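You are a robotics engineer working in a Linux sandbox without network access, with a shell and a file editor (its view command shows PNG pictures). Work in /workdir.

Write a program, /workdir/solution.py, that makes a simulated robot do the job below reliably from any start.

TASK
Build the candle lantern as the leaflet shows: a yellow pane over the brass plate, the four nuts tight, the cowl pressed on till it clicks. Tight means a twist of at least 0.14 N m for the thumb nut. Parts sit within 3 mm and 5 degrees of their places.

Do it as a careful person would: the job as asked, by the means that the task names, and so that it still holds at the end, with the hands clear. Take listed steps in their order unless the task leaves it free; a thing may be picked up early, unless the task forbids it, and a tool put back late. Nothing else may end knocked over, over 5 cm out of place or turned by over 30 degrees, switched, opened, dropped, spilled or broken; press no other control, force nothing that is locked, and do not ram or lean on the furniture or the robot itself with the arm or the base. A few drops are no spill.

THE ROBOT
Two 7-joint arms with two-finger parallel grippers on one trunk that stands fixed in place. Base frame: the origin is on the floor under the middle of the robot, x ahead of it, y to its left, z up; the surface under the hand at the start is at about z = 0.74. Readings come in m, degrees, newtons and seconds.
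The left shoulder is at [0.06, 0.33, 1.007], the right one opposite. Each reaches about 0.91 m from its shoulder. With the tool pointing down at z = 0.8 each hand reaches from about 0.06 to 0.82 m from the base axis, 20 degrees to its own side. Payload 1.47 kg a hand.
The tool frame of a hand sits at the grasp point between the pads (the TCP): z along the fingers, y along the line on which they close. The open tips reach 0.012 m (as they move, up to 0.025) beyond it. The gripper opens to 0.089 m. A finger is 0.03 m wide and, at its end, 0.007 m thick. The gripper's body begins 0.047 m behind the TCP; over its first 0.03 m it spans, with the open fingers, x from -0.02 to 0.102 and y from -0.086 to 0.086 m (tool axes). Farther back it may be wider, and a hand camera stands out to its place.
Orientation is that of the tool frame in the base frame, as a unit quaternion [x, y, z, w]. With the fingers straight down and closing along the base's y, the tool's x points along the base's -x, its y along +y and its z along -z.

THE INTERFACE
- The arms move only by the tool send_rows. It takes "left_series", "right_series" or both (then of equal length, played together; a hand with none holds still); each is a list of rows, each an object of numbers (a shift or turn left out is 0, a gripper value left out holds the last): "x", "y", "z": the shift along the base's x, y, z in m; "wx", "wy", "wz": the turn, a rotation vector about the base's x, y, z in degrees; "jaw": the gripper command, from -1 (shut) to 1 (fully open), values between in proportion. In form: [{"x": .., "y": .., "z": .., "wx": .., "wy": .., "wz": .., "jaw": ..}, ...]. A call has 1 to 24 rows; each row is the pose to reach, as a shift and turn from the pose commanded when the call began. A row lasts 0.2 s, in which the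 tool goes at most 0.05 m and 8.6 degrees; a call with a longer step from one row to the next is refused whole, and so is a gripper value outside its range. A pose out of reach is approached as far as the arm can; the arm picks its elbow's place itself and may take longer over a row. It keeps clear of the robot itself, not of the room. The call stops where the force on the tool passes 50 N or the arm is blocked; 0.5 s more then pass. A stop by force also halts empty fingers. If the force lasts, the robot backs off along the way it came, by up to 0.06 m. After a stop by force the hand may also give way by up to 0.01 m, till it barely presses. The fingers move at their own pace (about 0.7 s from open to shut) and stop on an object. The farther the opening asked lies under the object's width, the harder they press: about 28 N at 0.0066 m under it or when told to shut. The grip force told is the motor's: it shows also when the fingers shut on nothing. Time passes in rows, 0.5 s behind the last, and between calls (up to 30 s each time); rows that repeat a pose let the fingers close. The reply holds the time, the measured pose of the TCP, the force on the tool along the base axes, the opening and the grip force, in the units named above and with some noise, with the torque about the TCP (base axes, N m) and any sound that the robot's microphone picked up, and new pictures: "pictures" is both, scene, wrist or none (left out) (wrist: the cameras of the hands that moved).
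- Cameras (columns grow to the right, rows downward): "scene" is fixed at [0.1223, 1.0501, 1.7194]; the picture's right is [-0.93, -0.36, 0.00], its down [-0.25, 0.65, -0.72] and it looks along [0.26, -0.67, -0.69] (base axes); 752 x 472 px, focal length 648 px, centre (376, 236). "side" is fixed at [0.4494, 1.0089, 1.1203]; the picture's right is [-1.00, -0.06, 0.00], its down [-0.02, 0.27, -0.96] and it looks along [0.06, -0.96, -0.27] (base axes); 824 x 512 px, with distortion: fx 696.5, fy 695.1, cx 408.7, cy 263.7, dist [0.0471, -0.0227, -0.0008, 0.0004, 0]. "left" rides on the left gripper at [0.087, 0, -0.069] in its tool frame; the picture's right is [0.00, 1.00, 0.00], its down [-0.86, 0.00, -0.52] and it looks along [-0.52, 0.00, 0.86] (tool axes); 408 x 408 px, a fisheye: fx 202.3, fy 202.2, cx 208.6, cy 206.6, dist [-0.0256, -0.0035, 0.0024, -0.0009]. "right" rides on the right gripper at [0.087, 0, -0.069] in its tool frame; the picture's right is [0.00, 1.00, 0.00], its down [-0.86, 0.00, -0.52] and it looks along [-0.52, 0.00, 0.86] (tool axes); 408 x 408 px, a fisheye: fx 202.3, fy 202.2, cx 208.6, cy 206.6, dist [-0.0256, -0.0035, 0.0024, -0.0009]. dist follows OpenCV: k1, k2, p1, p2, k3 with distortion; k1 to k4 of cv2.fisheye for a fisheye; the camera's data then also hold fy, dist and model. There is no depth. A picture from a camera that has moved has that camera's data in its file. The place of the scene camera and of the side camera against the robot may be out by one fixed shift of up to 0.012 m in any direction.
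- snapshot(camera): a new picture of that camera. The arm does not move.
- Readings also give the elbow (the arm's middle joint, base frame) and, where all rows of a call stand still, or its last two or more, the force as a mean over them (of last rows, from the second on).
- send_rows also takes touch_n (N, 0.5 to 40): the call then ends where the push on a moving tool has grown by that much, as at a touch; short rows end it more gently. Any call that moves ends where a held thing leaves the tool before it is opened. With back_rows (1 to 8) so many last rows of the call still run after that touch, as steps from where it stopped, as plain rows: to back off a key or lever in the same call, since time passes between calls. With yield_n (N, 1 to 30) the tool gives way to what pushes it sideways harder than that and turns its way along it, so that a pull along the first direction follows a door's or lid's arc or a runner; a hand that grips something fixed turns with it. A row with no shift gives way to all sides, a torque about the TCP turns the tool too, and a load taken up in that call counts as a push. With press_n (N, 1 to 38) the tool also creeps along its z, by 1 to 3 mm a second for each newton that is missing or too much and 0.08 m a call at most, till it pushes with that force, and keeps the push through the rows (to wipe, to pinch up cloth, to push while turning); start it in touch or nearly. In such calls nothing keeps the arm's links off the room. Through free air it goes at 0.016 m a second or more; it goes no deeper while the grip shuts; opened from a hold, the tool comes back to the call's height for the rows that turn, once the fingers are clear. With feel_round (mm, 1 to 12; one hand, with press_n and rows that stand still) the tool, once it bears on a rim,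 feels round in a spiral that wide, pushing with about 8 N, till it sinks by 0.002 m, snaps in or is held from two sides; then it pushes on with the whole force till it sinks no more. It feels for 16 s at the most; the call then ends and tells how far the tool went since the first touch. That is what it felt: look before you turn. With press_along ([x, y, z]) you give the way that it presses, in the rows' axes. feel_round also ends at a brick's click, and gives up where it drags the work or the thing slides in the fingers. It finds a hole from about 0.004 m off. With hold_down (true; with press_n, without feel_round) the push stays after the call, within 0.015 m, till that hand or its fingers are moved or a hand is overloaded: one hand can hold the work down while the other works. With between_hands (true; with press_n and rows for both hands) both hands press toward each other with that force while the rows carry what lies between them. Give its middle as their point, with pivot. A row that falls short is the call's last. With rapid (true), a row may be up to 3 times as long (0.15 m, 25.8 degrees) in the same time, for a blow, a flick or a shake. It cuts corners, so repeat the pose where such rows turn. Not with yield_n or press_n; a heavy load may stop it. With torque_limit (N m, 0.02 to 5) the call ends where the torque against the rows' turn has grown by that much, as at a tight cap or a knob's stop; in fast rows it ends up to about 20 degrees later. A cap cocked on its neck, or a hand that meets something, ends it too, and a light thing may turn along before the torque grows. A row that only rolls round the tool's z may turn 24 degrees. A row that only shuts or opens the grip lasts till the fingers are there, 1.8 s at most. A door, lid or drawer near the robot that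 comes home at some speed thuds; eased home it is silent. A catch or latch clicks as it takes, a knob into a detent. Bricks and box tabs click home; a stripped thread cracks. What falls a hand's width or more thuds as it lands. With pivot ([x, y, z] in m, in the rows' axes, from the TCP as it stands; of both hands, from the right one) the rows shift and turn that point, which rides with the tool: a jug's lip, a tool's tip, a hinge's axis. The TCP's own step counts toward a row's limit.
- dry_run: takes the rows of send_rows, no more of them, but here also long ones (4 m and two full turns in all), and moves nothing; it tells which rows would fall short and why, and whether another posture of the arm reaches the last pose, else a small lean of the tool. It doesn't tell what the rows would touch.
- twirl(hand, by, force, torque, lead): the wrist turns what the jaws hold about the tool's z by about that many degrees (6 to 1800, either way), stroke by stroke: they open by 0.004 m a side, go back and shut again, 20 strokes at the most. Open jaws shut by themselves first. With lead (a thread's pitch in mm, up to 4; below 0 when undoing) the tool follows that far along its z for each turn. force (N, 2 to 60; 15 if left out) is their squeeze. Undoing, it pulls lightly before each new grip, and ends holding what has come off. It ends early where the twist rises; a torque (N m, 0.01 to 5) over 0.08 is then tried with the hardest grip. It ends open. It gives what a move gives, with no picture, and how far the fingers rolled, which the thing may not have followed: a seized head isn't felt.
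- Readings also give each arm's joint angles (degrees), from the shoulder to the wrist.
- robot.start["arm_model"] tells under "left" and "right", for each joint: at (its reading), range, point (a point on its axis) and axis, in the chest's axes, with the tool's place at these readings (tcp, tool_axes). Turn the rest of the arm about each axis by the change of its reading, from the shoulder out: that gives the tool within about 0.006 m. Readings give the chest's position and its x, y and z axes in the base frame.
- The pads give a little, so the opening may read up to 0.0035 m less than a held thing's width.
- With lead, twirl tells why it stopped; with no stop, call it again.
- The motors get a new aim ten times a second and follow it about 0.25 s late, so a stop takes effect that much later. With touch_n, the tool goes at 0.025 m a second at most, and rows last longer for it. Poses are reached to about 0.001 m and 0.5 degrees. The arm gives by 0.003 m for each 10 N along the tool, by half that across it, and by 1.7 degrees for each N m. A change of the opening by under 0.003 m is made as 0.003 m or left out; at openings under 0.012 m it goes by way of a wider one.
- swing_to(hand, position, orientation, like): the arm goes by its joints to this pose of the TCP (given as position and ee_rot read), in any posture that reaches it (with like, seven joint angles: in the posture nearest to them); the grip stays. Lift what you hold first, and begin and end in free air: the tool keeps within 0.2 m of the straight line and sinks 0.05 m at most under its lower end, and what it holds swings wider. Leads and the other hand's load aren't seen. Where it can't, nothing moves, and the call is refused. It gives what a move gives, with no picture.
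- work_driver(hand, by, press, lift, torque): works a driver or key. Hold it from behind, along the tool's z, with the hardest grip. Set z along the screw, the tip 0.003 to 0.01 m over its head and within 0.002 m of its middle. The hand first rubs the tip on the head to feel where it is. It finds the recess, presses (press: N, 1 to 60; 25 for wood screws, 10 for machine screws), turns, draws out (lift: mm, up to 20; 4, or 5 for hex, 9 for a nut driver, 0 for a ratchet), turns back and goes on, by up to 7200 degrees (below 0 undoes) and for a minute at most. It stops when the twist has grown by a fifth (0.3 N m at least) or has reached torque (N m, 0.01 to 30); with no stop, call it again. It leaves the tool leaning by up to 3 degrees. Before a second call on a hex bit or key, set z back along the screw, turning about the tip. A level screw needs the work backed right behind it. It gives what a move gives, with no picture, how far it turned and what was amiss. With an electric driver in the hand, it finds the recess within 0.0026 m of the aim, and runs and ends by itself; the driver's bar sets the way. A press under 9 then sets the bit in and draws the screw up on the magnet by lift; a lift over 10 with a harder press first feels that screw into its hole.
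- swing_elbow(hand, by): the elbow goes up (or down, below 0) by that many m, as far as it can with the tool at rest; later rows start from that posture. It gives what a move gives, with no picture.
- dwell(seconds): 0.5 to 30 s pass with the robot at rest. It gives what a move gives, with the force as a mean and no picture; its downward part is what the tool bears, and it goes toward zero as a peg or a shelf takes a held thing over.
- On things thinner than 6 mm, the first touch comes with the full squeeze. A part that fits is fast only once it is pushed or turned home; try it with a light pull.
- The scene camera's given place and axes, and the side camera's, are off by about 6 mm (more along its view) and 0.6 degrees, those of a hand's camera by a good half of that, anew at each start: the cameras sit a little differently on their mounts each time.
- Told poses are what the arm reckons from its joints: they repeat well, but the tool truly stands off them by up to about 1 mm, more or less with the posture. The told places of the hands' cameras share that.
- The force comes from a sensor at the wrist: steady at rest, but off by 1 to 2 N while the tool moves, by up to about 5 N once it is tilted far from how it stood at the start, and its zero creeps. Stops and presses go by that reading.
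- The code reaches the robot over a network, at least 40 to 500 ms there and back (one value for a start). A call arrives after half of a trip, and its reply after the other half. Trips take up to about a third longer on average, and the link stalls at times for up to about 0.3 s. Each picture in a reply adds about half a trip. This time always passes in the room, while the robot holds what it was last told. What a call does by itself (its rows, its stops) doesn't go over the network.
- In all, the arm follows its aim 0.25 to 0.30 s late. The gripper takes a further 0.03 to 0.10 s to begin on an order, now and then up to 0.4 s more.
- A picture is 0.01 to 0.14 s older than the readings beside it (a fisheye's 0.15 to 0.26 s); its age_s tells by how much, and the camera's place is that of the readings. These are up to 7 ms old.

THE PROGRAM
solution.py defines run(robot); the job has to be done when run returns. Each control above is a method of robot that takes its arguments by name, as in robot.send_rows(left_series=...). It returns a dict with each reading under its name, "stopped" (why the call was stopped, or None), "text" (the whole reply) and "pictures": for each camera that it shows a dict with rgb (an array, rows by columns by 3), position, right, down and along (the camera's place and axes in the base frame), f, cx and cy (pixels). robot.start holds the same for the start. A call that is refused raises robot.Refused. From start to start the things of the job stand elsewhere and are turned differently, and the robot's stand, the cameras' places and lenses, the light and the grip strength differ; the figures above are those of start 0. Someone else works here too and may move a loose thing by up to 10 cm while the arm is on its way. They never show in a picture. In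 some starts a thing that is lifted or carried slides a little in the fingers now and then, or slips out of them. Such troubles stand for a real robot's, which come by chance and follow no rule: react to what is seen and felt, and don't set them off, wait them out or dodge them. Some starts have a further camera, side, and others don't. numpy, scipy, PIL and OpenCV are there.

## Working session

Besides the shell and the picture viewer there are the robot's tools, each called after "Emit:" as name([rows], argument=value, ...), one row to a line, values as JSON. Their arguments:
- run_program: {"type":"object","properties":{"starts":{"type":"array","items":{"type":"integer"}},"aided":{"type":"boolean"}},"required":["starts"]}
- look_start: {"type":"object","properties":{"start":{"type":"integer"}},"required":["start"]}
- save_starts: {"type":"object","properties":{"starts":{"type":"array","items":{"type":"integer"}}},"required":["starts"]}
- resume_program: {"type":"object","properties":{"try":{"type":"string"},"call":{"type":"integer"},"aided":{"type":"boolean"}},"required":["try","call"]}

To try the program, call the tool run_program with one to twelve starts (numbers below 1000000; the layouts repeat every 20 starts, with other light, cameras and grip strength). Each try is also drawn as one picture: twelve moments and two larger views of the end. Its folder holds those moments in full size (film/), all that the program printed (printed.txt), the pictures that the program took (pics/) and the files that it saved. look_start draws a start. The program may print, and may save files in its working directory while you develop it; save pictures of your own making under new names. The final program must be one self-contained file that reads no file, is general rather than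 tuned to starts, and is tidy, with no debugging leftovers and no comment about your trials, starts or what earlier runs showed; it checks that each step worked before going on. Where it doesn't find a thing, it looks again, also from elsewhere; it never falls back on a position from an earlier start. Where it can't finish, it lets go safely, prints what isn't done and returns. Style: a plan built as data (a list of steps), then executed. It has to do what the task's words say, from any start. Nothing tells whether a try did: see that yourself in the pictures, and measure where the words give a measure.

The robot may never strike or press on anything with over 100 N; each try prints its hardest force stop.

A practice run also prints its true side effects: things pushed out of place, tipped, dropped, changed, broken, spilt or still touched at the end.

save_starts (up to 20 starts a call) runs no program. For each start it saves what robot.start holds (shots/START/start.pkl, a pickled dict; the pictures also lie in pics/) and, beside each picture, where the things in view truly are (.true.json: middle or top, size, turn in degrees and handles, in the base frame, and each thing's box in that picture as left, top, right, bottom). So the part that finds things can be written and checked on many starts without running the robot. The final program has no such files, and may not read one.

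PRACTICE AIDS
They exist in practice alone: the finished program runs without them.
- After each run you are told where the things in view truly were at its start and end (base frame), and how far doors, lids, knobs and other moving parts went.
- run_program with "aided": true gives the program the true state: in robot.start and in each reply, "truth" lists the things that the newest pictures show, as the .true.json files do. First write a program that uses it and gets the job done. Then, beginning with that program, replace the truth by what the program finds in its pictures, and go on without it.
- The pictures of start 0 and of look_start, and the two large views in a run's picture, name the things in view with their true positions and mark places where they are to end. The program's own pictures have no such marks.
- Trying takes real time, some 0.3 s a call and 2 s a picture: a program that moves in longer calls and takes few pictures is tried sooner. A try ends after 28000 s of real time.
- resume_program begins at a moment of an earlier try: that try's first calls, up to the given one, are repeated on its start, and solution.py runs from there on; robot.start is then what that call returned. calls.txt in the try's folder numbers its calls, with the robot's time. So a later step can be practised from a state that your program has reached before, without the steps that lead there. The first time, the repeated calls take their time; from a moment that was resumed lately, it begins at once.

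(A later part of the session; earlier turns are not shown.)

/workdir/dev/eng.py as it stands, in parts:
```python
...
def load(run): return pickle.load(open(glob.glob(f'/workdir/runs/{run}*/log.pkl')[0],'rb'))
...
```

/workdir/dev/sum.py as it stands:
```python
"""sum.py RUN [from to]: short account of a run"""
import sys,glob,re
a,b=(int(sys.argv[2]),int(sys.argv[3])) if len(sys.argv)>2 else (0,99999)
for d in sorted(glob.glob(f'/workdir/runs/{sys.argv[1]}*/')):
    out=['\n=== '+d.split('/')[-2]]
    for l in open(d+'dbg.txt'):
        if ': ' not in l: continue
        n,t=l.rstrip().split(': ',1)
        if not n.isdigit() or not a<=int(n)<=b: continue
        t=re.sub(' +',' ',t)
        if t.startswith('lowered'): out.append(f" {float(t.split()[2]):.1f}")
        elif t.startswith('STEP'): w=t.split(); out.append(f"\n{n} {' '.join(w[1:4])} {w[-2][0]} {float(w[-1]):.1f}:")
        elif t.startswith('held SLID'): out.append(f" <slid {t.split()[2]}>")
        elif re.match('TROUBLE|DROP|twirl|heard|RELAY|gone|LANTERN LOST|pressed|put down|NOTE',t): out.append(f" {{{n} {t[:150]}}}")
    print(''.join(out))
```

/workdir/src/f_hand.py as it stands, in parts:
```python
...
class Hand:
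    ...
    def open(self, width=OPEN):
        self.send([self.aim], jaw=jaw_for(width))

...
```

```bash
cd /workdir && python dev/sum.py 017_start50 | cut -c1-700; python dev/sum.py 017_start61 | cut -c1-900; cat runs/017_start45/calls.txt | cut -c1-300; python - <<'E'
import pickle
log=pickle.load(open('/workdir/runs/017_start45/log.pkl','rb'))
s=log[0][2]
for h in('left','right'): print(s[h+'_position'],s[h+'_ee_rot'],s[h+'_joint angles'],s[h+'_elbow'])
for k,kw,r in log[1:3]: print(k,kw,r if isinstance(r,tuple) else (r['left_joint angles'],r['right_joint angles']))
E
```

```text
=== 017_start50 {20 RELAY base left 0.7109 0 [0.64 0.2 ]} {33 put down, short 0.6944}
59 dish - - l 3.2: {60 TROUBLE Trouble the right hand was stopped: stopped in row 14 (right hand): the arm was blocked (forearm on something outside); the commanded pose is }
60 dish - - l 3.2: {61 TROUBLE Trouble the right hand was stopped: stopped in row 2 (right hand): the arm was blocked; the commanded pose is now the measured one}
61 dish - - l 3.2: {62 TROUBLE Trouble the right hand was stopped: stopped in row 5 (right hand): the arm was blocked; the commanded pose is now the measured one}
62 dish - - l 3.2: {63 TROUBLE Trouble the right hand was stopped: stopped in row 2 (right hand): the arm was blocked (forearm on something outside); the commanded pose is n}
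63 dish - - l 3.2: {64 TROUBLE Trouble the right hand was stopped: stopped in row 3 (right hand): the arm was blocked (forearm on something outside); the commanded pose is n}
64 dish - - l 3.2: 0.4
85 candle - - l 2.2: <slid 20> <slid 20> 1.2
106 post - - l 1.6: 0.6 0.6
131 post - - l 1.8: 108.5 -0.3 -0.3
157 post - - l 1.4: 109.1 2.8 -0.1
183 post - - l 2.9: 4.4 0.9
208 yellow pane - l 3.7: 4.1 91.1 4.1 91.0 89.2 89.6 91.2 90.9 90.9 3.6 3.6 90.7 90.5 89.2 88.9 90.4 90.4 90.3 3.6 90.4 3.6 90.2 3.6 90.2 86.9 89.9 3.5 90.0 81.9 92.9 4.4 92.6 3.5 92.4 3.3 {400 LANTERN LOST [ [640.29 191.09 740. ] yaw 15.63 n [ 0.11 -0.06] sup 0.28/543]} <slid 15> <slid 14> 84.3 79.0 84.6 84.1 84.2 83.9 83.9 83.8 83.7 83.5 83.7 83.2 83.4 83.5 83.4 83.4 83.2 83.1 {508 TROUBLE Trouble the yellow pane does not go in} {511 put down, short -3.147}
513 yellow pane - l 1.3: {515 TROUBLE Moved the yellow pane is not where it was} {524 gone [yellow pane [450.57 208.25 739.9 ] yaw 19.69 n [-0.02 0.03] sup 0.19/590]} {541 NOTE seek [yellow pane [629.55 359.02 747.78] yaw 84.06 n [ 0.05 -0.02] sup 0.95/104] ['yellow pane']}
541 yellow pane - l 3.7: 89.8 90.0 90.0 89.7 90.0 89.8 88.7 89.7 89.7 88.6 89.7 90.0 89.7 90.0 89.6 88.5 89.9 88.5 89.8 83.5 89.9 89.3 89.9 89.3 90.0 89.5 89.9 89.1 89.7 89.3 89.7 -0.2 {729 TROUBLE Moved no yellow pane is to be found} {755 NOTE seek ['yellow pane']} {755 TROUBLE Moved no yellow pane is to be found} {782 NOTE seek ['yellow pane']} {782 TROUBLE Moved no yellow pane is to be found} {809 NOTE seek ['yellow pane']} {809 TROUBLE Moved no yellow pane is to be found} {836 NOTE seek ['yellow pane']} {836 TROUBLE Moved no yellow pane is to be found} {863 NOTE seek ['yellow pane']} {863 TROUBLE Moved no yellow pane is to be found}

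=== 017_start61 {20 RELAY base left 2.554 0 [0.59 0.09]} {33 put down, short 0.98}
60 dish - - l 3.9: -0.4
83 candle - - r 3.7: -0.1
105 post - - l 1.7: 109.5 -0.0 -0.0
129 post - - l 1.6: <slid 6> 0.5 0.5
152 post - - l 2.0: 2.9 -0.0
176 post - - l 1.3: -0.7 -0.9
199 yellow pane - l 3.8: <slid 6> <slid 6> 0.8
222 yellow pane - l 4.7: 84.8 0.1
260 teal pane - l 3.7: 0.2
285 teal pane - l 1.6: 0.7
310 frame - - r 1.3: {322 heard thud} {322 DROP frame stopped in row 8 (right hand): the held thing left the tool; the commanded pose is now the measured one 0 [ 0.59 -0. 0.92] ['heard: thud', } {322 TROUBLE Dropped the frame slipped out of the fingers} {332 NOTE seek [frame [672.01 -43.86 740.16] yaw -20.82 n [-0. 0.05] sup 0.86/1048] []}
332 frame - - r 1.7: {343 DROP frame stopped in row 7 (right hand): the held thing left the tool; the commanded pose is now the measured one 0 [0.56 0.07 0.92] ['stopped in row} {343 TROUBLE Dropped the frame slipped out of the fingers} {354 LANTERN LOST [ [597.57 88.63 740.39] yaw 116.53 n [-0.06 0.05] sup 0.49/2752]} {381 NOTE seek ['frame']} {381 TROUBLE Moved no frame is to be found} {408 NOTE seek ['frame']} {408 TROUBLE Moved no frame is to be found} {435 NOTE seek ['frame']} {435 TROUBLE Moved no frame is to be found} {462 NOTE seek ['frame']} {462 TROUBLE Moved no frame is to be found}
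1 5.2 s send_rows
2 6.6 s send_rows
3 11.8 s send_rows
4 13.2 s send_rows
[0.4164, 0.2016, 1.0528] [0.0, 1.0, 0.0, 0.0] [38.2, -20.3, -15.4, 122.4, -5.5, 77.3, -155.1] [0.0261, 0.3749, 1.2989]
[0.5459, -0.2099, 0.9886] [-0.001, 1.0, 0.0, 0.0] [-58.9, 37.0, 91.2, 104.9, -37.8, 78.9, -138.9] [0.1959, -0.453, 1.242]
swing_to {'hand': 'right', 'position': [0.36, -0.44, 1.05], 'orientation': [1.0, -6.123233995736766e-17, 0.0, 0.0], 'like': [-20.142478147286084, 5.0, 0.0, 110.0, 0.0, 65.0, -20.142478147286056]} ('refused', 'it found no way there; nothing moved')
send_rows {'left_series': [{'x': -0.002452173913043476, 'y': 0.015582608695652173, 'z': -0.00012173913043467266, 'wx': 0.0, 'wy': 0.0, 'wz': 7.82608695652176}, {'x': -0.004904347826086952, 'y': 0.031165217391304345, 'z': -0.00024347826086956736, 'wx': 0.0, 'wy': 0.0, 'wz': 15.652173913043471}, {'x': -0.007356521739130428, 'y': 0.04674782608695652, 'z': -0.00036521739130424, 'wx': 0.0, 'wy': 0.0, 'wz': 23.478260869565187}, {'x': -0.009808695652173904, 'y': 0.06233043478260869, 'z': -0.00048695652173913473, 'wx': 0.0, 'wy': 0.0, 'wz': 31.304347826086936}, {'x': -0.01226086956521738, 'y': 0.07791304347826089, 'z': -0.0006086956521738074, 'wx': 0.0, 'wy': 0.0, 'wz': 39.130434782608695}, {'x': -0.014713043478260857, 'y': 0.09349565217391304, 'z': -0.0007304347826087021, 'wx': 0.0, 'wy': 0.0, 'wz': 46.956521739130416}, {'x': -0.017165217391304333, 'y': 0.10907826086956524, 'z': -0.0008521739130433748, 'wx': 0.0, 'wy': 0.0, 'wz': 54.782608695652165}, {'x': -0.01961739130434781, 'y': 0.12466086956521738, 'z': -0.0009739130434782695, 'wx': 0.0, 'wy': 0.0, 'wz': 62.60869565217395}, {'x': -0.022069565217391285, 'y': 0.14024347826086958, 'z': -0.0010956521739129421, 'wx': 0.0, 'wy': 0.0, 'wz': 70.4347826086956}, {'x': -0.02452173913043476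, 'y': 0.15582608695652178, 'z': -0.0012173913043478368, 'wx': 0.0, 'wy': 0.0, 'wz': 78.26086956521736}, {'x': -0.026973913043478293, 'y': 0.17140869565217398, 'z': -0.0013391304347825095, 'wx': 0.0, 'wy': 0.0, 'wz': 86.08695652173913}, {'x': -0.029426086956521713, 'y': 0.18699130434782607, 'z': -0.0014608695652174042, 'wx': 0.0, 'wy': 0.0, 'wz': 93.91304347826087}, {'x': -0.031878260869565245, 'y': 0.20257391304347827, 'z': -0.0015826086956520768, 'wx': 0.0, 'wy': 0.0, 'wz': 101.73913043478264}, {'x': -0.03433043478260872, 'y': 0.21815652173913047, 'z': -0.0017043478260869716, 'wx': 0.0, 'wy': 0.0, 'wz': 109.56521739130436}, {'x': -0.0367826086956522, 'y': 0.23373913043478267, 'z': -0.0018260869565216442, 'wx': 0.0, 'wy': 0.0, 'wz': 117.39130434782606}, {'x': -0.03923478260869567, 'y': 0.24932173913043482, 'z': -0.001947826086956539, 'wx': 0.0, 'wy': 0.0, 'wz': 125.21739130434783}, {'x': -0.04168695652173915, 'y': 0.26490434782608696, 'z': -0.0020695652173912116, 'wx': 0.0, 'wy': 0.0, 'wz': 133.04347826086956}, {'x': -0.044139130434782625, 'y': 0.28048695652173916, 'z': -0.0021913043478261063, 'wx': 0.0, 'wy': 0.0, 'wz': 140.86956521739128}, {'x': -0.0465913043478261, 'y': 0.29606956521739136, 'z': -0.002313043478260779, 'wx': 0.0, 'wy': 0.0, 'wz': 148.69565217391303}, {'x': -0.04904347826086958, 'y': 0.31165217391304356, 'z': -0.0024347826086956736, 'wx': 0.0, 'wy': 0.0, 'wz': 156.52173913043475}, {'x': -0.051495652173913053, 'y': 0.32723478260869565, 'z': -0.0025565217391303463, 'wx': 0.0, 'wy': 0.0, 'wz': 164.34782608695647}]} ([-9.4, -23.8, -19.5, 125.0, -7.8, 77.9, -41.1], [-58.9, 37.0, 91.2, 105.0, -37.8, 78.8, -138.9])
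```

View /workdir/runs/017_start50/film.png

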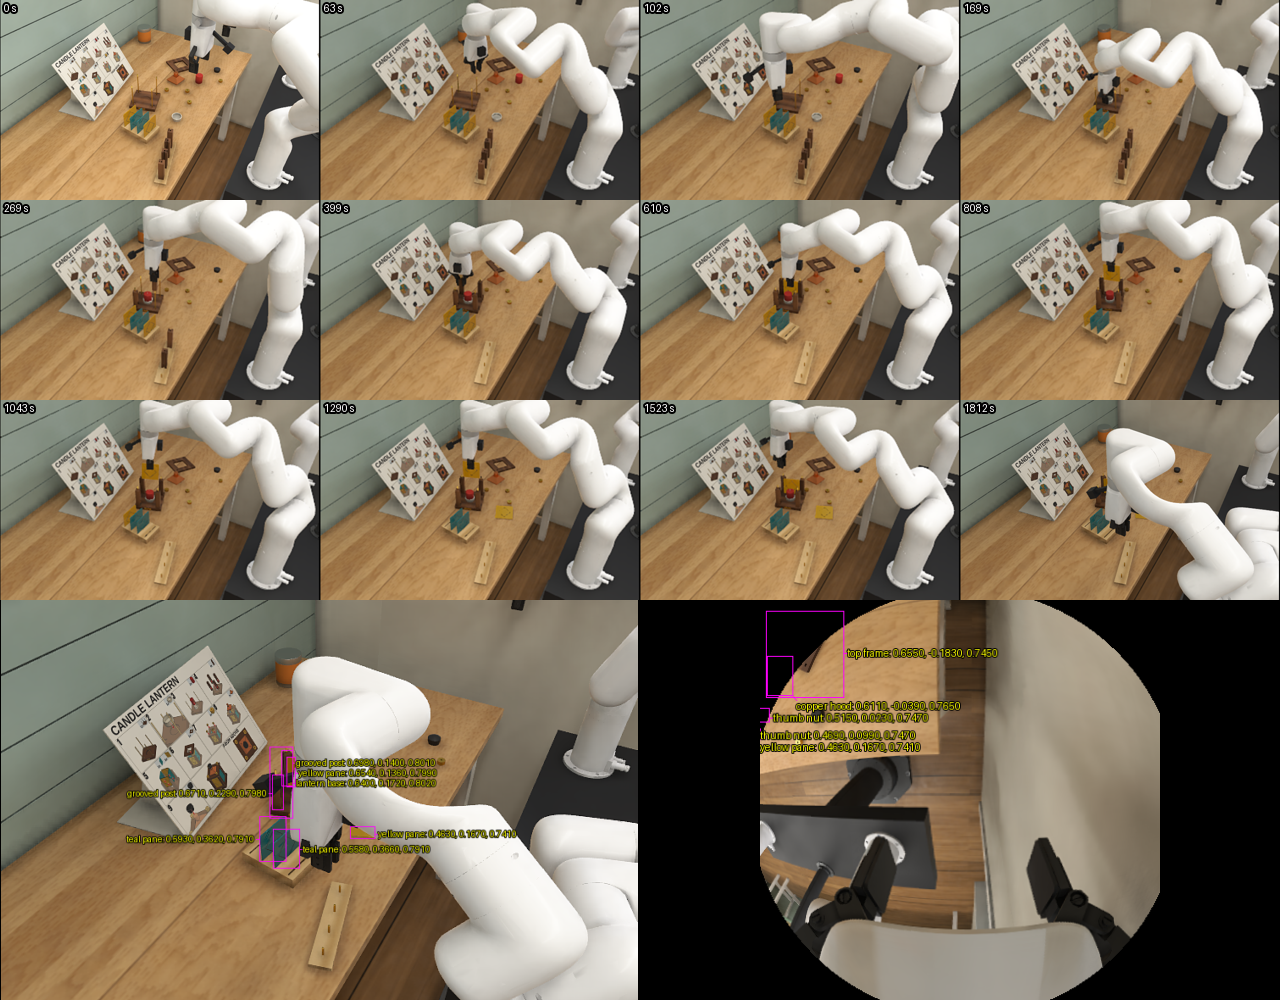

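View /workdir/runs/017_start61/film.png

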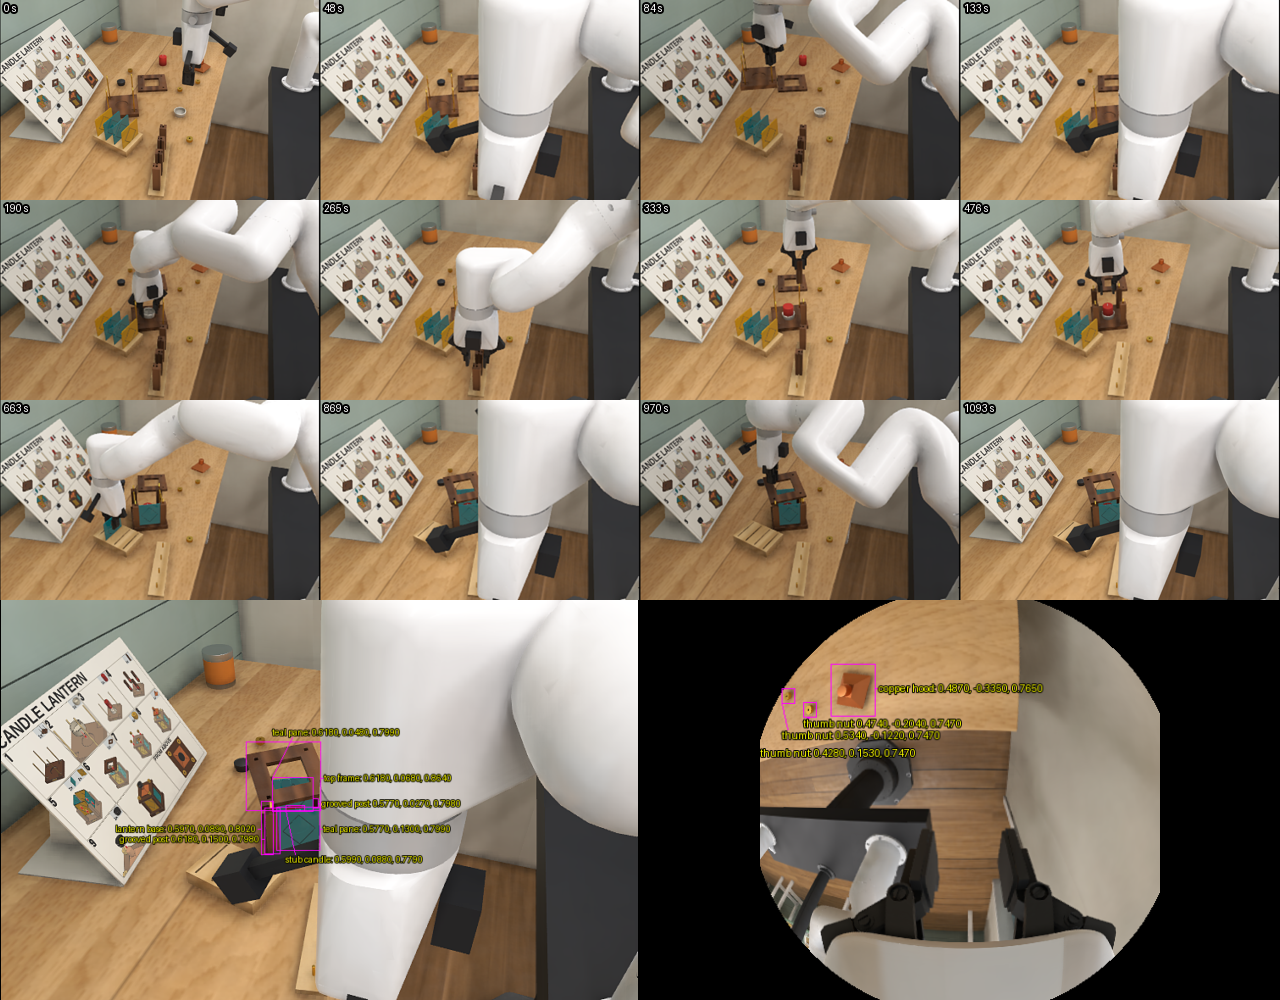

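```bash
cd /workdir && for s in 44 46 47 48 49 51 52 53 54; do python dev/sum.py 017_start$s | sed -E 's/\{[0-9]+ (NOTE nut|pressed|heard snap)[^}]*\}//g; s/stopped in row ([0-9]+) \([a-z]+ hand\): the held thing left the tool; the commanded pose is now the measured one/row\1/; s/ - - / /; s/ - / /; s/\[.(heard|stopped)[^}]*//' | cut -c1-420 | tr '\n' '|' | sed 's/  */ /g'; echo; done
```

```text
|=== 017_start44 {20 RELAY base left 1.452 0 [0.61 0.09]} {33 put down, short 0.8806}|62 dish l 3.0: 0.3|82 candle l 2.4: 0.7|106 post l 2.5: 1.0 0.9|131 post l 2.0: -0.0 -0.0|155 post l 1.6: 108.9 0.1 0.1|183 post l 1.2: -0.0 -0.0|204 yellow pane l 3.6: -0.1|228 yellow pane l 3.9: 0.4|250 teal pane l 4.2: 0.6|271 teal pane l 1.7: -0.5|292 frame l 1.1: 0.7|320 nut l 3.0: 4.1 4.7 4.8 3.5 -0.9 |426 nut l 3.2: 3.9 4.1 3.9 3.5 -1.6 {533 RELAY nut left 3.524 12 [0.51 0. ]} {545 put down, short -0.3098}|547 nut l 3.8: 4.5 4.7 4.7 4.6 -0.9 {649 RELAY nut right 1.885 12 [ 0.69 -0.27]} {662 put down, short -0.4721}|664 nut r 3.6: 3.8 5.2 4.7 -0.1 {764 RELAY hood right 0.7087 0 [ 0.48 -0.21]} {777 put down, short 0.1332}|779 hood l 2.6: {785 TROUBLE Moved the hood is not where it was} {796 gone [hood [ 473.37 -213.32 740.13] yaw 49.36 n [0. 0.] sup 0.11/1040]} {796 NOTE seek [hood [ 492.06 -136.43 740.36] yaw -40.96 n [-0.03 -0.01] sup 0.90/731] []}|796 hood l 0.8: 4.4 7.2 5.9 5.3 0.1 {843 RELAY cowl right 0.6912 0 [ 0.51 -0.2 ]} {857 put down, short -0.276}|859 cowl l 3.4: 0.4 |
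|=== 017_start46|23 dish r 3.0: 0.0|45 candle r 2.2: 0.3|69 post l 1.7: -0.6 -0.6|96 post l 1.3: 108.7 -0.8 -0.9|121 post l 1.6: -0.3 -0.3|150 post l 2.6: 0.0 0.0|172 yellow pane l 3.5: {182 DROP yellow pane row4 0 [0.47 0.2 0.94] } {182 TROUBLE Dropped the yellow pane slipped out of the fingers} {191 NOTE seek [yellow pane [567.98 242.94 747.89] yaw -68.29 n [-0.03 -0. ] sup 0.81/281] [yellow pane [471.09 202.57 747.94] yaw -68.28 n [-0.02 0.02] su}|191 yellow pane l 3.5: {196 TROUBLE Moved the yellow pane is not where it was} {205 NOTE seek [yellow pane [568.22 242.76 747.95] yaw -68.09 n [-0.02 0. ] sup 0.85/261] [yellow pane [471.27 202.6 747.86] yaw -68.03 n [-0.03 0.05] sup }|205 yellow pane l 3.5: 1.0|229 yellow pane l 3.6: 0.6|255 teal pane l 3.5: 87.2 0.1|288 teal pane l 1.3: 0.6|312 frame r 1.0: <slid 5> 3.0 1.2|340 nut l 2.9: {351 DROP nut row5 0 [ 0.33 -0.06 0.92] } {351 TROUBLE Dropped the nut slipped out of the fingers} {360 NOTE seek [nut [ 408.54 -302.74 740.23] yaw -0.50 n [ 0. -0.] sup 0.89/129] [nut [710.56 -18.7 739.88] yaw -0.50 n [-0. -0.] sup 0.97/157] [nut [441.7}|360 nut l 2.9: 3.7 4.3 4.7 4.7 -0.9 |464 nut r 2.9: 4.6 4.7 4.7 4.4 -0.9 |574 nut r 3.5: 3.3 3.6 3.7 3.7 3.0 3.0 3.8 3.5 4.0 4.1 3.9 -1.3 {714 RELAY nut right 4.297 24 [ 0.67 -0.08]} {727 put down, short -0.2899}|729 nut r 5.3: 4.1 5.0 4.7 -0.8 |825 hood r 1.5: 0.1|848 cowl r 1.9: -6.7 |
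|=== 017_start47|23 dish l 2.9: 0.5|44 candle l 2.3: 0.3|67 post l 1.7: 108.3 -0.4 -0.4|91 post r 1.4: 0.3 0.3|116 post l 1.9: -0.1 -0.1|141 post l 1.4: 2.1 -1.0|168 yellow pane l 3.6: 87.5 0.5|199 yellow pane l 3.9: 0.4|225 teal pane l 3.6: 0.8|246 teal pane l 1.7: 0.6|268 frame r 1.0: 1.2|292 nut r 2.9: {297 TROUBLE Moved the nut is not where it was} {306 gone [nut [ 310.35 -450.41 740.05] yaw -0.50 n [-0. 0.] sup 0.06/190]} {306 NOTE seek [nut [ 478.27 -366.19 740.26] yaw -0.50 n [-0. 0.] sup 0.93/124] [nut [ 463.87 -306.74 740.12] yaw -0.50 n [0. 0.01] sup 0.97/91] [nut [ 645}|306 nut r 2.9: -0.2 |395 nut r 2.9: -0.1 |481 nut r 3.1: 4.0 5.2 5.3 -0.3 {579 RELAY nut right 0.6906 0 [ 0.42 -0.27]} {592 put down, short -0.04961}|594 nut l 4.9: {606 TROUBLE OutOfReach the left hand does not get to [ 0.41 -0.27 0.84]} {607 RELAY nut right 0.6841 0 [ 0.42 -0.27]} {621 put down, short -0.6551}|623 nut l 4.9: -0.0 |710 hood r 1.1: 0.6|733 cowl r 1.6: -6.6 |
|=== 017_start48|22 dish r 3.1: 0.3|43 candle r 2.3: 0.3|66 post r 1.4: 109.2 0.2 0.2|91 post r 1.4: 109.7 -0.4 -0.4|120 post r 1.2: 109.4 2.9 -0.1|143 post r 2.4: 109.6 3.3 0.1|169 yellow pane l 3.4: 87.5 87.6 87.8 87.6 86.6 0.7|221 yellow pane l 3.8: 0.6|242 teal pane l 3.4: <slid 6> 80.1 -7.1|284 teal pane l 1.3: 86.6 -0.5|316 frame r 1.0: 0.8|348 nut r 2.8: 4.9 5.2 5.2 5.3 -0.2 |457 nut r 3.0: 3.5 4.1 4.0 3.3 -1.5 |559 nut r 3.0: 4.6 4.9 5.0 5.0 -0.5 |665 nut l 4.3: <slid -3> <slid -3> 0.7 |750 hood r 0.8: 0.3|774 cowl l 1.3: -0.1 |
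|=== 017_start49|20 dish l 2.9: 0.1|48 candle l 2.2: 0.5|71 post l 1.5: 0.5 0.5|97 post l 1.7: 3.0 -0.4|119 post l 1.4: 110.5 1.6 2.7 -0.1|162 post l 2.0: -0.0 -0.0|185 yellow pane l 3.5: 1.2|208 yellow pane l 3.6: 0.4|231 teal pane l 3.8: -0.3|253 teal pane l 1.6: 0.5|280 frame l 1.0: 0.7|303 nut l 2.8: 4.8 4.8 4.7 4.7 -0.7 |405 nut l 3.1: 3.6 4.9 4.1 -0.8 |499 nut l 3.1: {510 heard thud} {510 DROP nut row12 0 [0.46 0.13 0.93] } {510 TROUBLE Dropped the nut slipped out of the fingers} {519 NOTE seek [nut [431.3 198.99 740.02] yaw -0.50 n [ 0.01 -0. ] sup 0.91/128] [nut [439.61 86.93 740.03] yaw -0.50 n [-0. 0.] sup 0.96/185] []}|519 nut l 3.2: {529 DROP nut row4 0 [0.44 0.09 0.91] } {529 TROUBLE Dropped the nut slipped out of the fingers} {539 NOTE seek [nut [431.3 198.98 740.11] yaw -0.50 n [0.01 0. ] sup 0.97/171] [nut [451.6 86.88 740.06] yaw -0.50 n [-0. -0.] sup 0.96/189] []}|539 nut l 3.2: 3.8 4.4 4.3 3.6 -1.1 |636 nut l 6.6: -0.5 |723 hood l 0.9: 0.5 {748 RELAY cowl right 0.6884 0 [ 0.51 -0.2 ]} {762 put down, short -0.14}|764 cowl l 3.4: 0.5 |
|=== 017_start51|20 dish l 3.1: -0.5|46 candle l 2.2: 0.9|68 post l 1.4: 1.0 0.9|93 post l 1.6: 109.0 2.5 0.0|117 post l 1.4: 2.4 0.2|140 post l 2.0: 4.0 1.1|168 yellow pane l 3.8: 0.5|190 yellow pane l 3.9: 0.4|210 teal pane l 3.8: 0.8|232 teal pane l 1.8: 0.3|252 frame l 1.0: 0.7|275 nut l 2.9: 4.9 5.1 5.2 5.0 -0.5 |372 nut l 2.9: 4.0 4.8 4.7 3.9 -0.8 |474 nut l 3.6: 4.4 4.4 4.4 4.4 -1.0 |570 nut l 4.4: 4.0 4.9 4.7 -0.8 {665 RELAY hood right 0.6967 0 [ 0.51 -0.2 ]} {678 put down, short 0.4266}|680 hood l 3.0: 0.7|710 cowl l 1.3: 0.4 |
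|=== 017_start52|22 dish l 2.9: -0.5|49 candle l 2.6: 0.5|70 post l 1.5: 0.3 0.3|97 post l 1.9: -0.1 -0.1|120 post l 1.7: -0.0 -0.0|144 post l 1.5: -0.0 -0.0|165 yellow pane l 4.2: 86.6 -0.4|194 yellow pane l 4.5: -0.2|216 teal pane l 3.8: <slid 3> <slid 3> 1.0|239 teal pane l 1.7: <slid 12> <slid 12> 0.4|262 frame r 0.9: 0.3|291 nut r 2.8: -0.7 |377 nut r 2.9: -0.9 |467 nut l 2.9: -0.6 |554 nut r 3.0: 0.3 |639 hood r 0.8: 0.0|664 cowl r 1.2: 0.3 {696 TROUBLE Trouble the cowl does not click} |
|=== 017_start53|20 dish l 2.9: -0.2|42 candle l 2.3: 0.3|63 post l 1.8: 108.8 -0.4 -0.4|88 post l 1.4: -0.3 -0.3|109 post l 1.3: 1.0 0.9|139 post l 1.8: -0.7 -0.7|165 yellow pane l 3.8: 87.8 87.9 86.6 86.4 87.9 1.1|215 yellow pane l 4.0: 0.3|238 teal pane l 3.6: 0.7|261 teal pane l 1.4: 0.1|288 frame r 0.9: 0.5|315 nut l 2.9: -0.5 |403 nut l 2.9: -0.6 |493 nut l 2.8: 4.4 5.1 5.2 -0.4 |594 nut r 2.9: -0.5 |683 hood r 0.8: {693 DROP hood row5 0 [ 0.63 -0.25 0.96] } {693 TROUBLE Dropped the hood slipped out of the fingers} {703 NOTE seek [hood [ 606.75 -253.16 740.55] yaw -43.59 n [-0.02 0.03] sup 0.90/939] []}|703 hood r 0.8: 9.5 9.4 9.5 9.5 9.2 9.5 9.5 9.1 9.4 9.4 9.4 9.2 9.3 9.2 9.5 2.2 9.3 2.2 9.2 2.0 9.2 2.0 8.6 1.8 8.8 2.0 8.8 8.1 {841 LANTERN LOST [ [488.02 71.14 740.04] yaw 50.44 n [ 0.11 -0.04] sup 0.27/558]} 7.8 0.1 {865 LANTERN LOST [ [487.05 67.37 739.9 ] yaw 38.66 n [ 0.04 -0.01] sup 0.38/655]} {875 RELAY cowl right 6.663 24 [ 0.69 -0.08]} {889 put down, short -0.3552}|891 cowl r 3.2: 0.1 |
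|=== 017_start54 {20 RELAY base right 0.6877 0 [ 0.55 -0.02]} {32 put down, short 0.7036}|61 dish r 2.9: 0.4|85 candle r 2.4: 0.5|115 post r 1.4: -0.4 -0.4|136 post l 1.3: 3.5 0.7|159 post r 2.2: 0.6 0.6 {184 RELAY post left 1.906 12 [0.34 0.32]} {197 put down, short 0.6614}|199 post l 1.3: 0.2 0.2|226 yellow pane l 3.8: 1.0|251 yellow pane l 3.8: 87.2 0.1|278 teal pane l 3.8: -0.1|305 teal pane l 1.4: 0.5|328 frame r 1.0: 0.7|356 nut r 3.0: -0.7 |443 nut r 3.0: 0.1 |528 nut r 2.8: -0.1 {612 RELAY nut right 1.885 12 [ 0.28 -0.3 ]} {624 put down, short -0.1786}|626 nut r 3.1: -0.1 |712 hood r 0.8: 0.2|738 cowl r 1.3: -6.8 |
```

```bash
cd /workdir && python - <<'E'
import pickle,glob,numpy as np
log=pickle.load(open('/workdir/runs/017_start50/log.pkl','rb'))
for i in list(range(0,20))+list(range(40,67)):
    k,kw,r=log[i]
    if isinstance(r,dict) and 'right_elbow' in r and (k!='send_rows' or 'right_series' in kw): print(i,k[:5],np.round(r['right_position'],2),r['right_joint angles'],np.round(r['right_elbow'],2),r['right_contact_force'],(r['stopped'] or '')[30:90])
for d in sorted(glob.glob('/workdir/runs/017*/')):
    log=pickle.load(open(d+'log.pkl','rb'))
    E={h:np.array([r[h+'_elbow'] for k,kw,r in log if isinstance(r,dict) and 'right_elbow' in r]) for h in('left','right')}
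    print(d[-3:-1],*[(E[h].min(0).round(2),E[h].max(0).round(2)) for h in E])
E
```

```text
0 start [ 0.38 -0.08  1.07] [43.4, -13.7, -4.9, 114.4, -1.3, 79.2, -141.2] [ 0.05 -0.35  1.3 ] [0.0, 0.0, 0.0] 
1 swing [ 0.36 -0.44  1.05] [-18.5, -31.4, -1.2, 132.2, -0.7, 79.2, -19.5] [-0.04 -0.3   1.28] [0.1, 0.1, 0.1] 
2 swing [ 0.36 -0.44  1.05] [-18.5, -31.3, -1.2, 132.1, -0.6, 79.2, -19.4] [-0.04 -0.3   1.28] [0.1, 0.2, 0.2] 
3 send_ [ 0.36 -0.56  1.05] [-22.6, -20.1, -12.7, 122.8, -4.4, 76.9, -33.4] [ 0.01 -0.32  1.3 ] [0.0, 0.1, 0.1] 
13 send_ [ 0.36 -0.38  1.  ] [-40.8, -38.3, 25.1, 141.8, 15.7, 74.4, 110.3] [-0.04 -0.22  1.27] [0.0, -0.1, 0.1] 
15 send_ [ 0.54 -0.36  1.  ] [-29.1, 1.2, 25.8, 110.2, -0.7, 68.7, 42.0] [ 0.12 -0.34  1.3 ] [-0.3, 0.1, 0.0] 
17 send_ [ 0.54 -0.14  1.  ] [-17.2, 10.5, 42.3, 101.6, -7.6, 70.9, -18.1] [ 0.16 -0.32  1.29] [-0.2, 0.0, 0.0] 
19 send_ [ 0.36 -0.12  1.  ] [-4.6, -26.4, 34.0, 132.3, 15.1, 70.5, -113.3] [-0.03 -0.29  1.29] [0.1, 0.0, 0.0] 
52 send_ [ 0.36 -0.38  1.  ] [-69.8, -52.5, 43.7, 139.9, 33.5, 84.3, 91.6] [ 0.02 -0.12  1.21] [-0.1, 0.0, -0.3] 
54 send_ [ 0.54 -0.36  1.  ] [-72.5, 3.0, 70.1, 110.2, -3.0, 68.8, 43.5] [ 0.12 -0.35  1.3 ] [-0.1, -0.2, 0.0] 
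56 send_ [ 0.54 -0.14  1.  ] [-43.2, 24.8, 77.2, 100.6, -25.1, 75.4, -5.4] [ 0.19 -0.38  1.27] [-0.1, -0.1, 0.0] 
58 send_ [ 0.36 -0.12  1.  ] [-69.5, 48.4, 123.4, 129.6, -38.9, 83.9, -64.8] [ 0.17 -0.5   1.22] [0.0, -0.3, -0.3] 
60 send_ [ 0.36 -0.43  1.03] [-122.7, 59.9, 132.6, 131.1, -39.5, 96.6, -16.1] [-0.03 -0.55  1.19] [-0.1, 0.0, -0.1] : the arm was blocked (forearm on something outside); the co
61 send_ [ 0.36 -0.44  1.03] [-126.1, 57.0, 132.9, 131.1, -38.1, 94.9, -16.4] [-0.04 -0.54  1.2 ] [0.0, -0.1, 0.0]  the arm was blocked; the commanded pose is now the measured
62 send_ [ 0.36 -0.5   1.04] [-130.8, 54.7, 129.1, 125.9, -39.3, 95.1, -8.3] [-0.05 -0.52  1.2 ] [0.0, -0.2, 0.0]  the arm was blocked; the commanded pose is now the measured
63 send_ [ 0.36 -0.5   1.04] [-131.1, 54.5, 128.8, 125.5, -39.4, 95.1, -7.7] [-0.05 -0.52  1.2 ] [-0.1, 0.0, 0.0]  the arm was blocked (forearm on something outside); the com
64 send_ [ 0.36 -0.51  1.04] [-134.7, 50.7, 128.5, 124.6, -37.3, 92.9, -8.1] [-0.06 -0.51  1.22] [0.0, -0.3, -0.1]  the arm was blocked (forearm on something outside); the com
65 send_ [ 0.36 -0.56  1.05] [-136.4, 47.9, 124.4, 119.9, -37.7, 92.1, -2.1] [-0.05 -0.5   1.23] [0.0, -0.2, -0.1] 
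44 (array([-0.06,  0.07,  1.09]), array([0.3 , 0.43, 1.31])) (array([-0.05, -0.54,  1.1 ]), array([ 0.33, -0.12,  1.3 ]))
45 (array([-0.01,  0.34,  1.3 ]), array([0.03, 0.37, 1.3 ])) (array([-0.05, -0.45,  1.24]), array([ 0.2 , -0.43,  1.26]))
46 (array([-0.07,  0.19,  1.16]), array([0.31, 0.36, 1.3 ])) (array([-0.09, -0.41,  1.11]), array([ 0.3 , -0.06,  1.3 ]))
47 (array([-0.12,  0.06,  0.97]), array([0.28, 0.6 , 1.3 ])) (array([-0.09, -0.44,  1.14]), array([ 0.32, -0.07,  1.31]))
48 (array([-0.06,  0.07,  1.14]), array([0.31, 0.35, 1.3 ])) (array([-0.04, -0.46,  1.17]), array([ 0.3 , -0.18,  1.31]))
49 (array([-0.06,  0.12,  1.11]), array([0.31, 0.4 , 1.31])) (array([-0.04, -0.39,  1.24]), array([ 0.24, -0.22,  1.3 ]))
50 (array([-0.07,  0.22,  1.04]), array([0.34, 0.61, 1.3 ])) (array([-0.06, -0.55,  1.13]), array([ 0.3 , -0.07,  1.3 ]))
51 (array([-0.15,  0.11,  1.12]), array([0.27, 0.5 , 1.31])) (array([-0.04, -0.39,  1.24]), array([ 0.23, -0.22,  1.3 ]))
52 (array([-0.2 ,  0.15,  1.15]), array([0.26, 0.42, 1.31])) (array([-0.12, -0.39,  1.16]), array([ 0.31, -0.19,  1.31]))
53 (array([-0.17,  0.07,  1.15]), array([0.27, 0.45, 1.3 ])) (array([-0.05, -0.52,  1.13]), array([ 0.32, -0.17,  1.3 ]))
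54 (array([-0.11,  0.06,  1.1 ]), array([0.22, 0.55, 1.3 ])) (array([-0.14, -0.54,  1.11]), array([ 0.3 , -0.06,  1.3 ]))
61 (array([-0.07,  0.11,  1.13]), array([0.33, 0.57, 1.3 ])) (array([-0.07, -0.55,  1.09]), array([ 0.34, -0.12,  1.3 ]))
```

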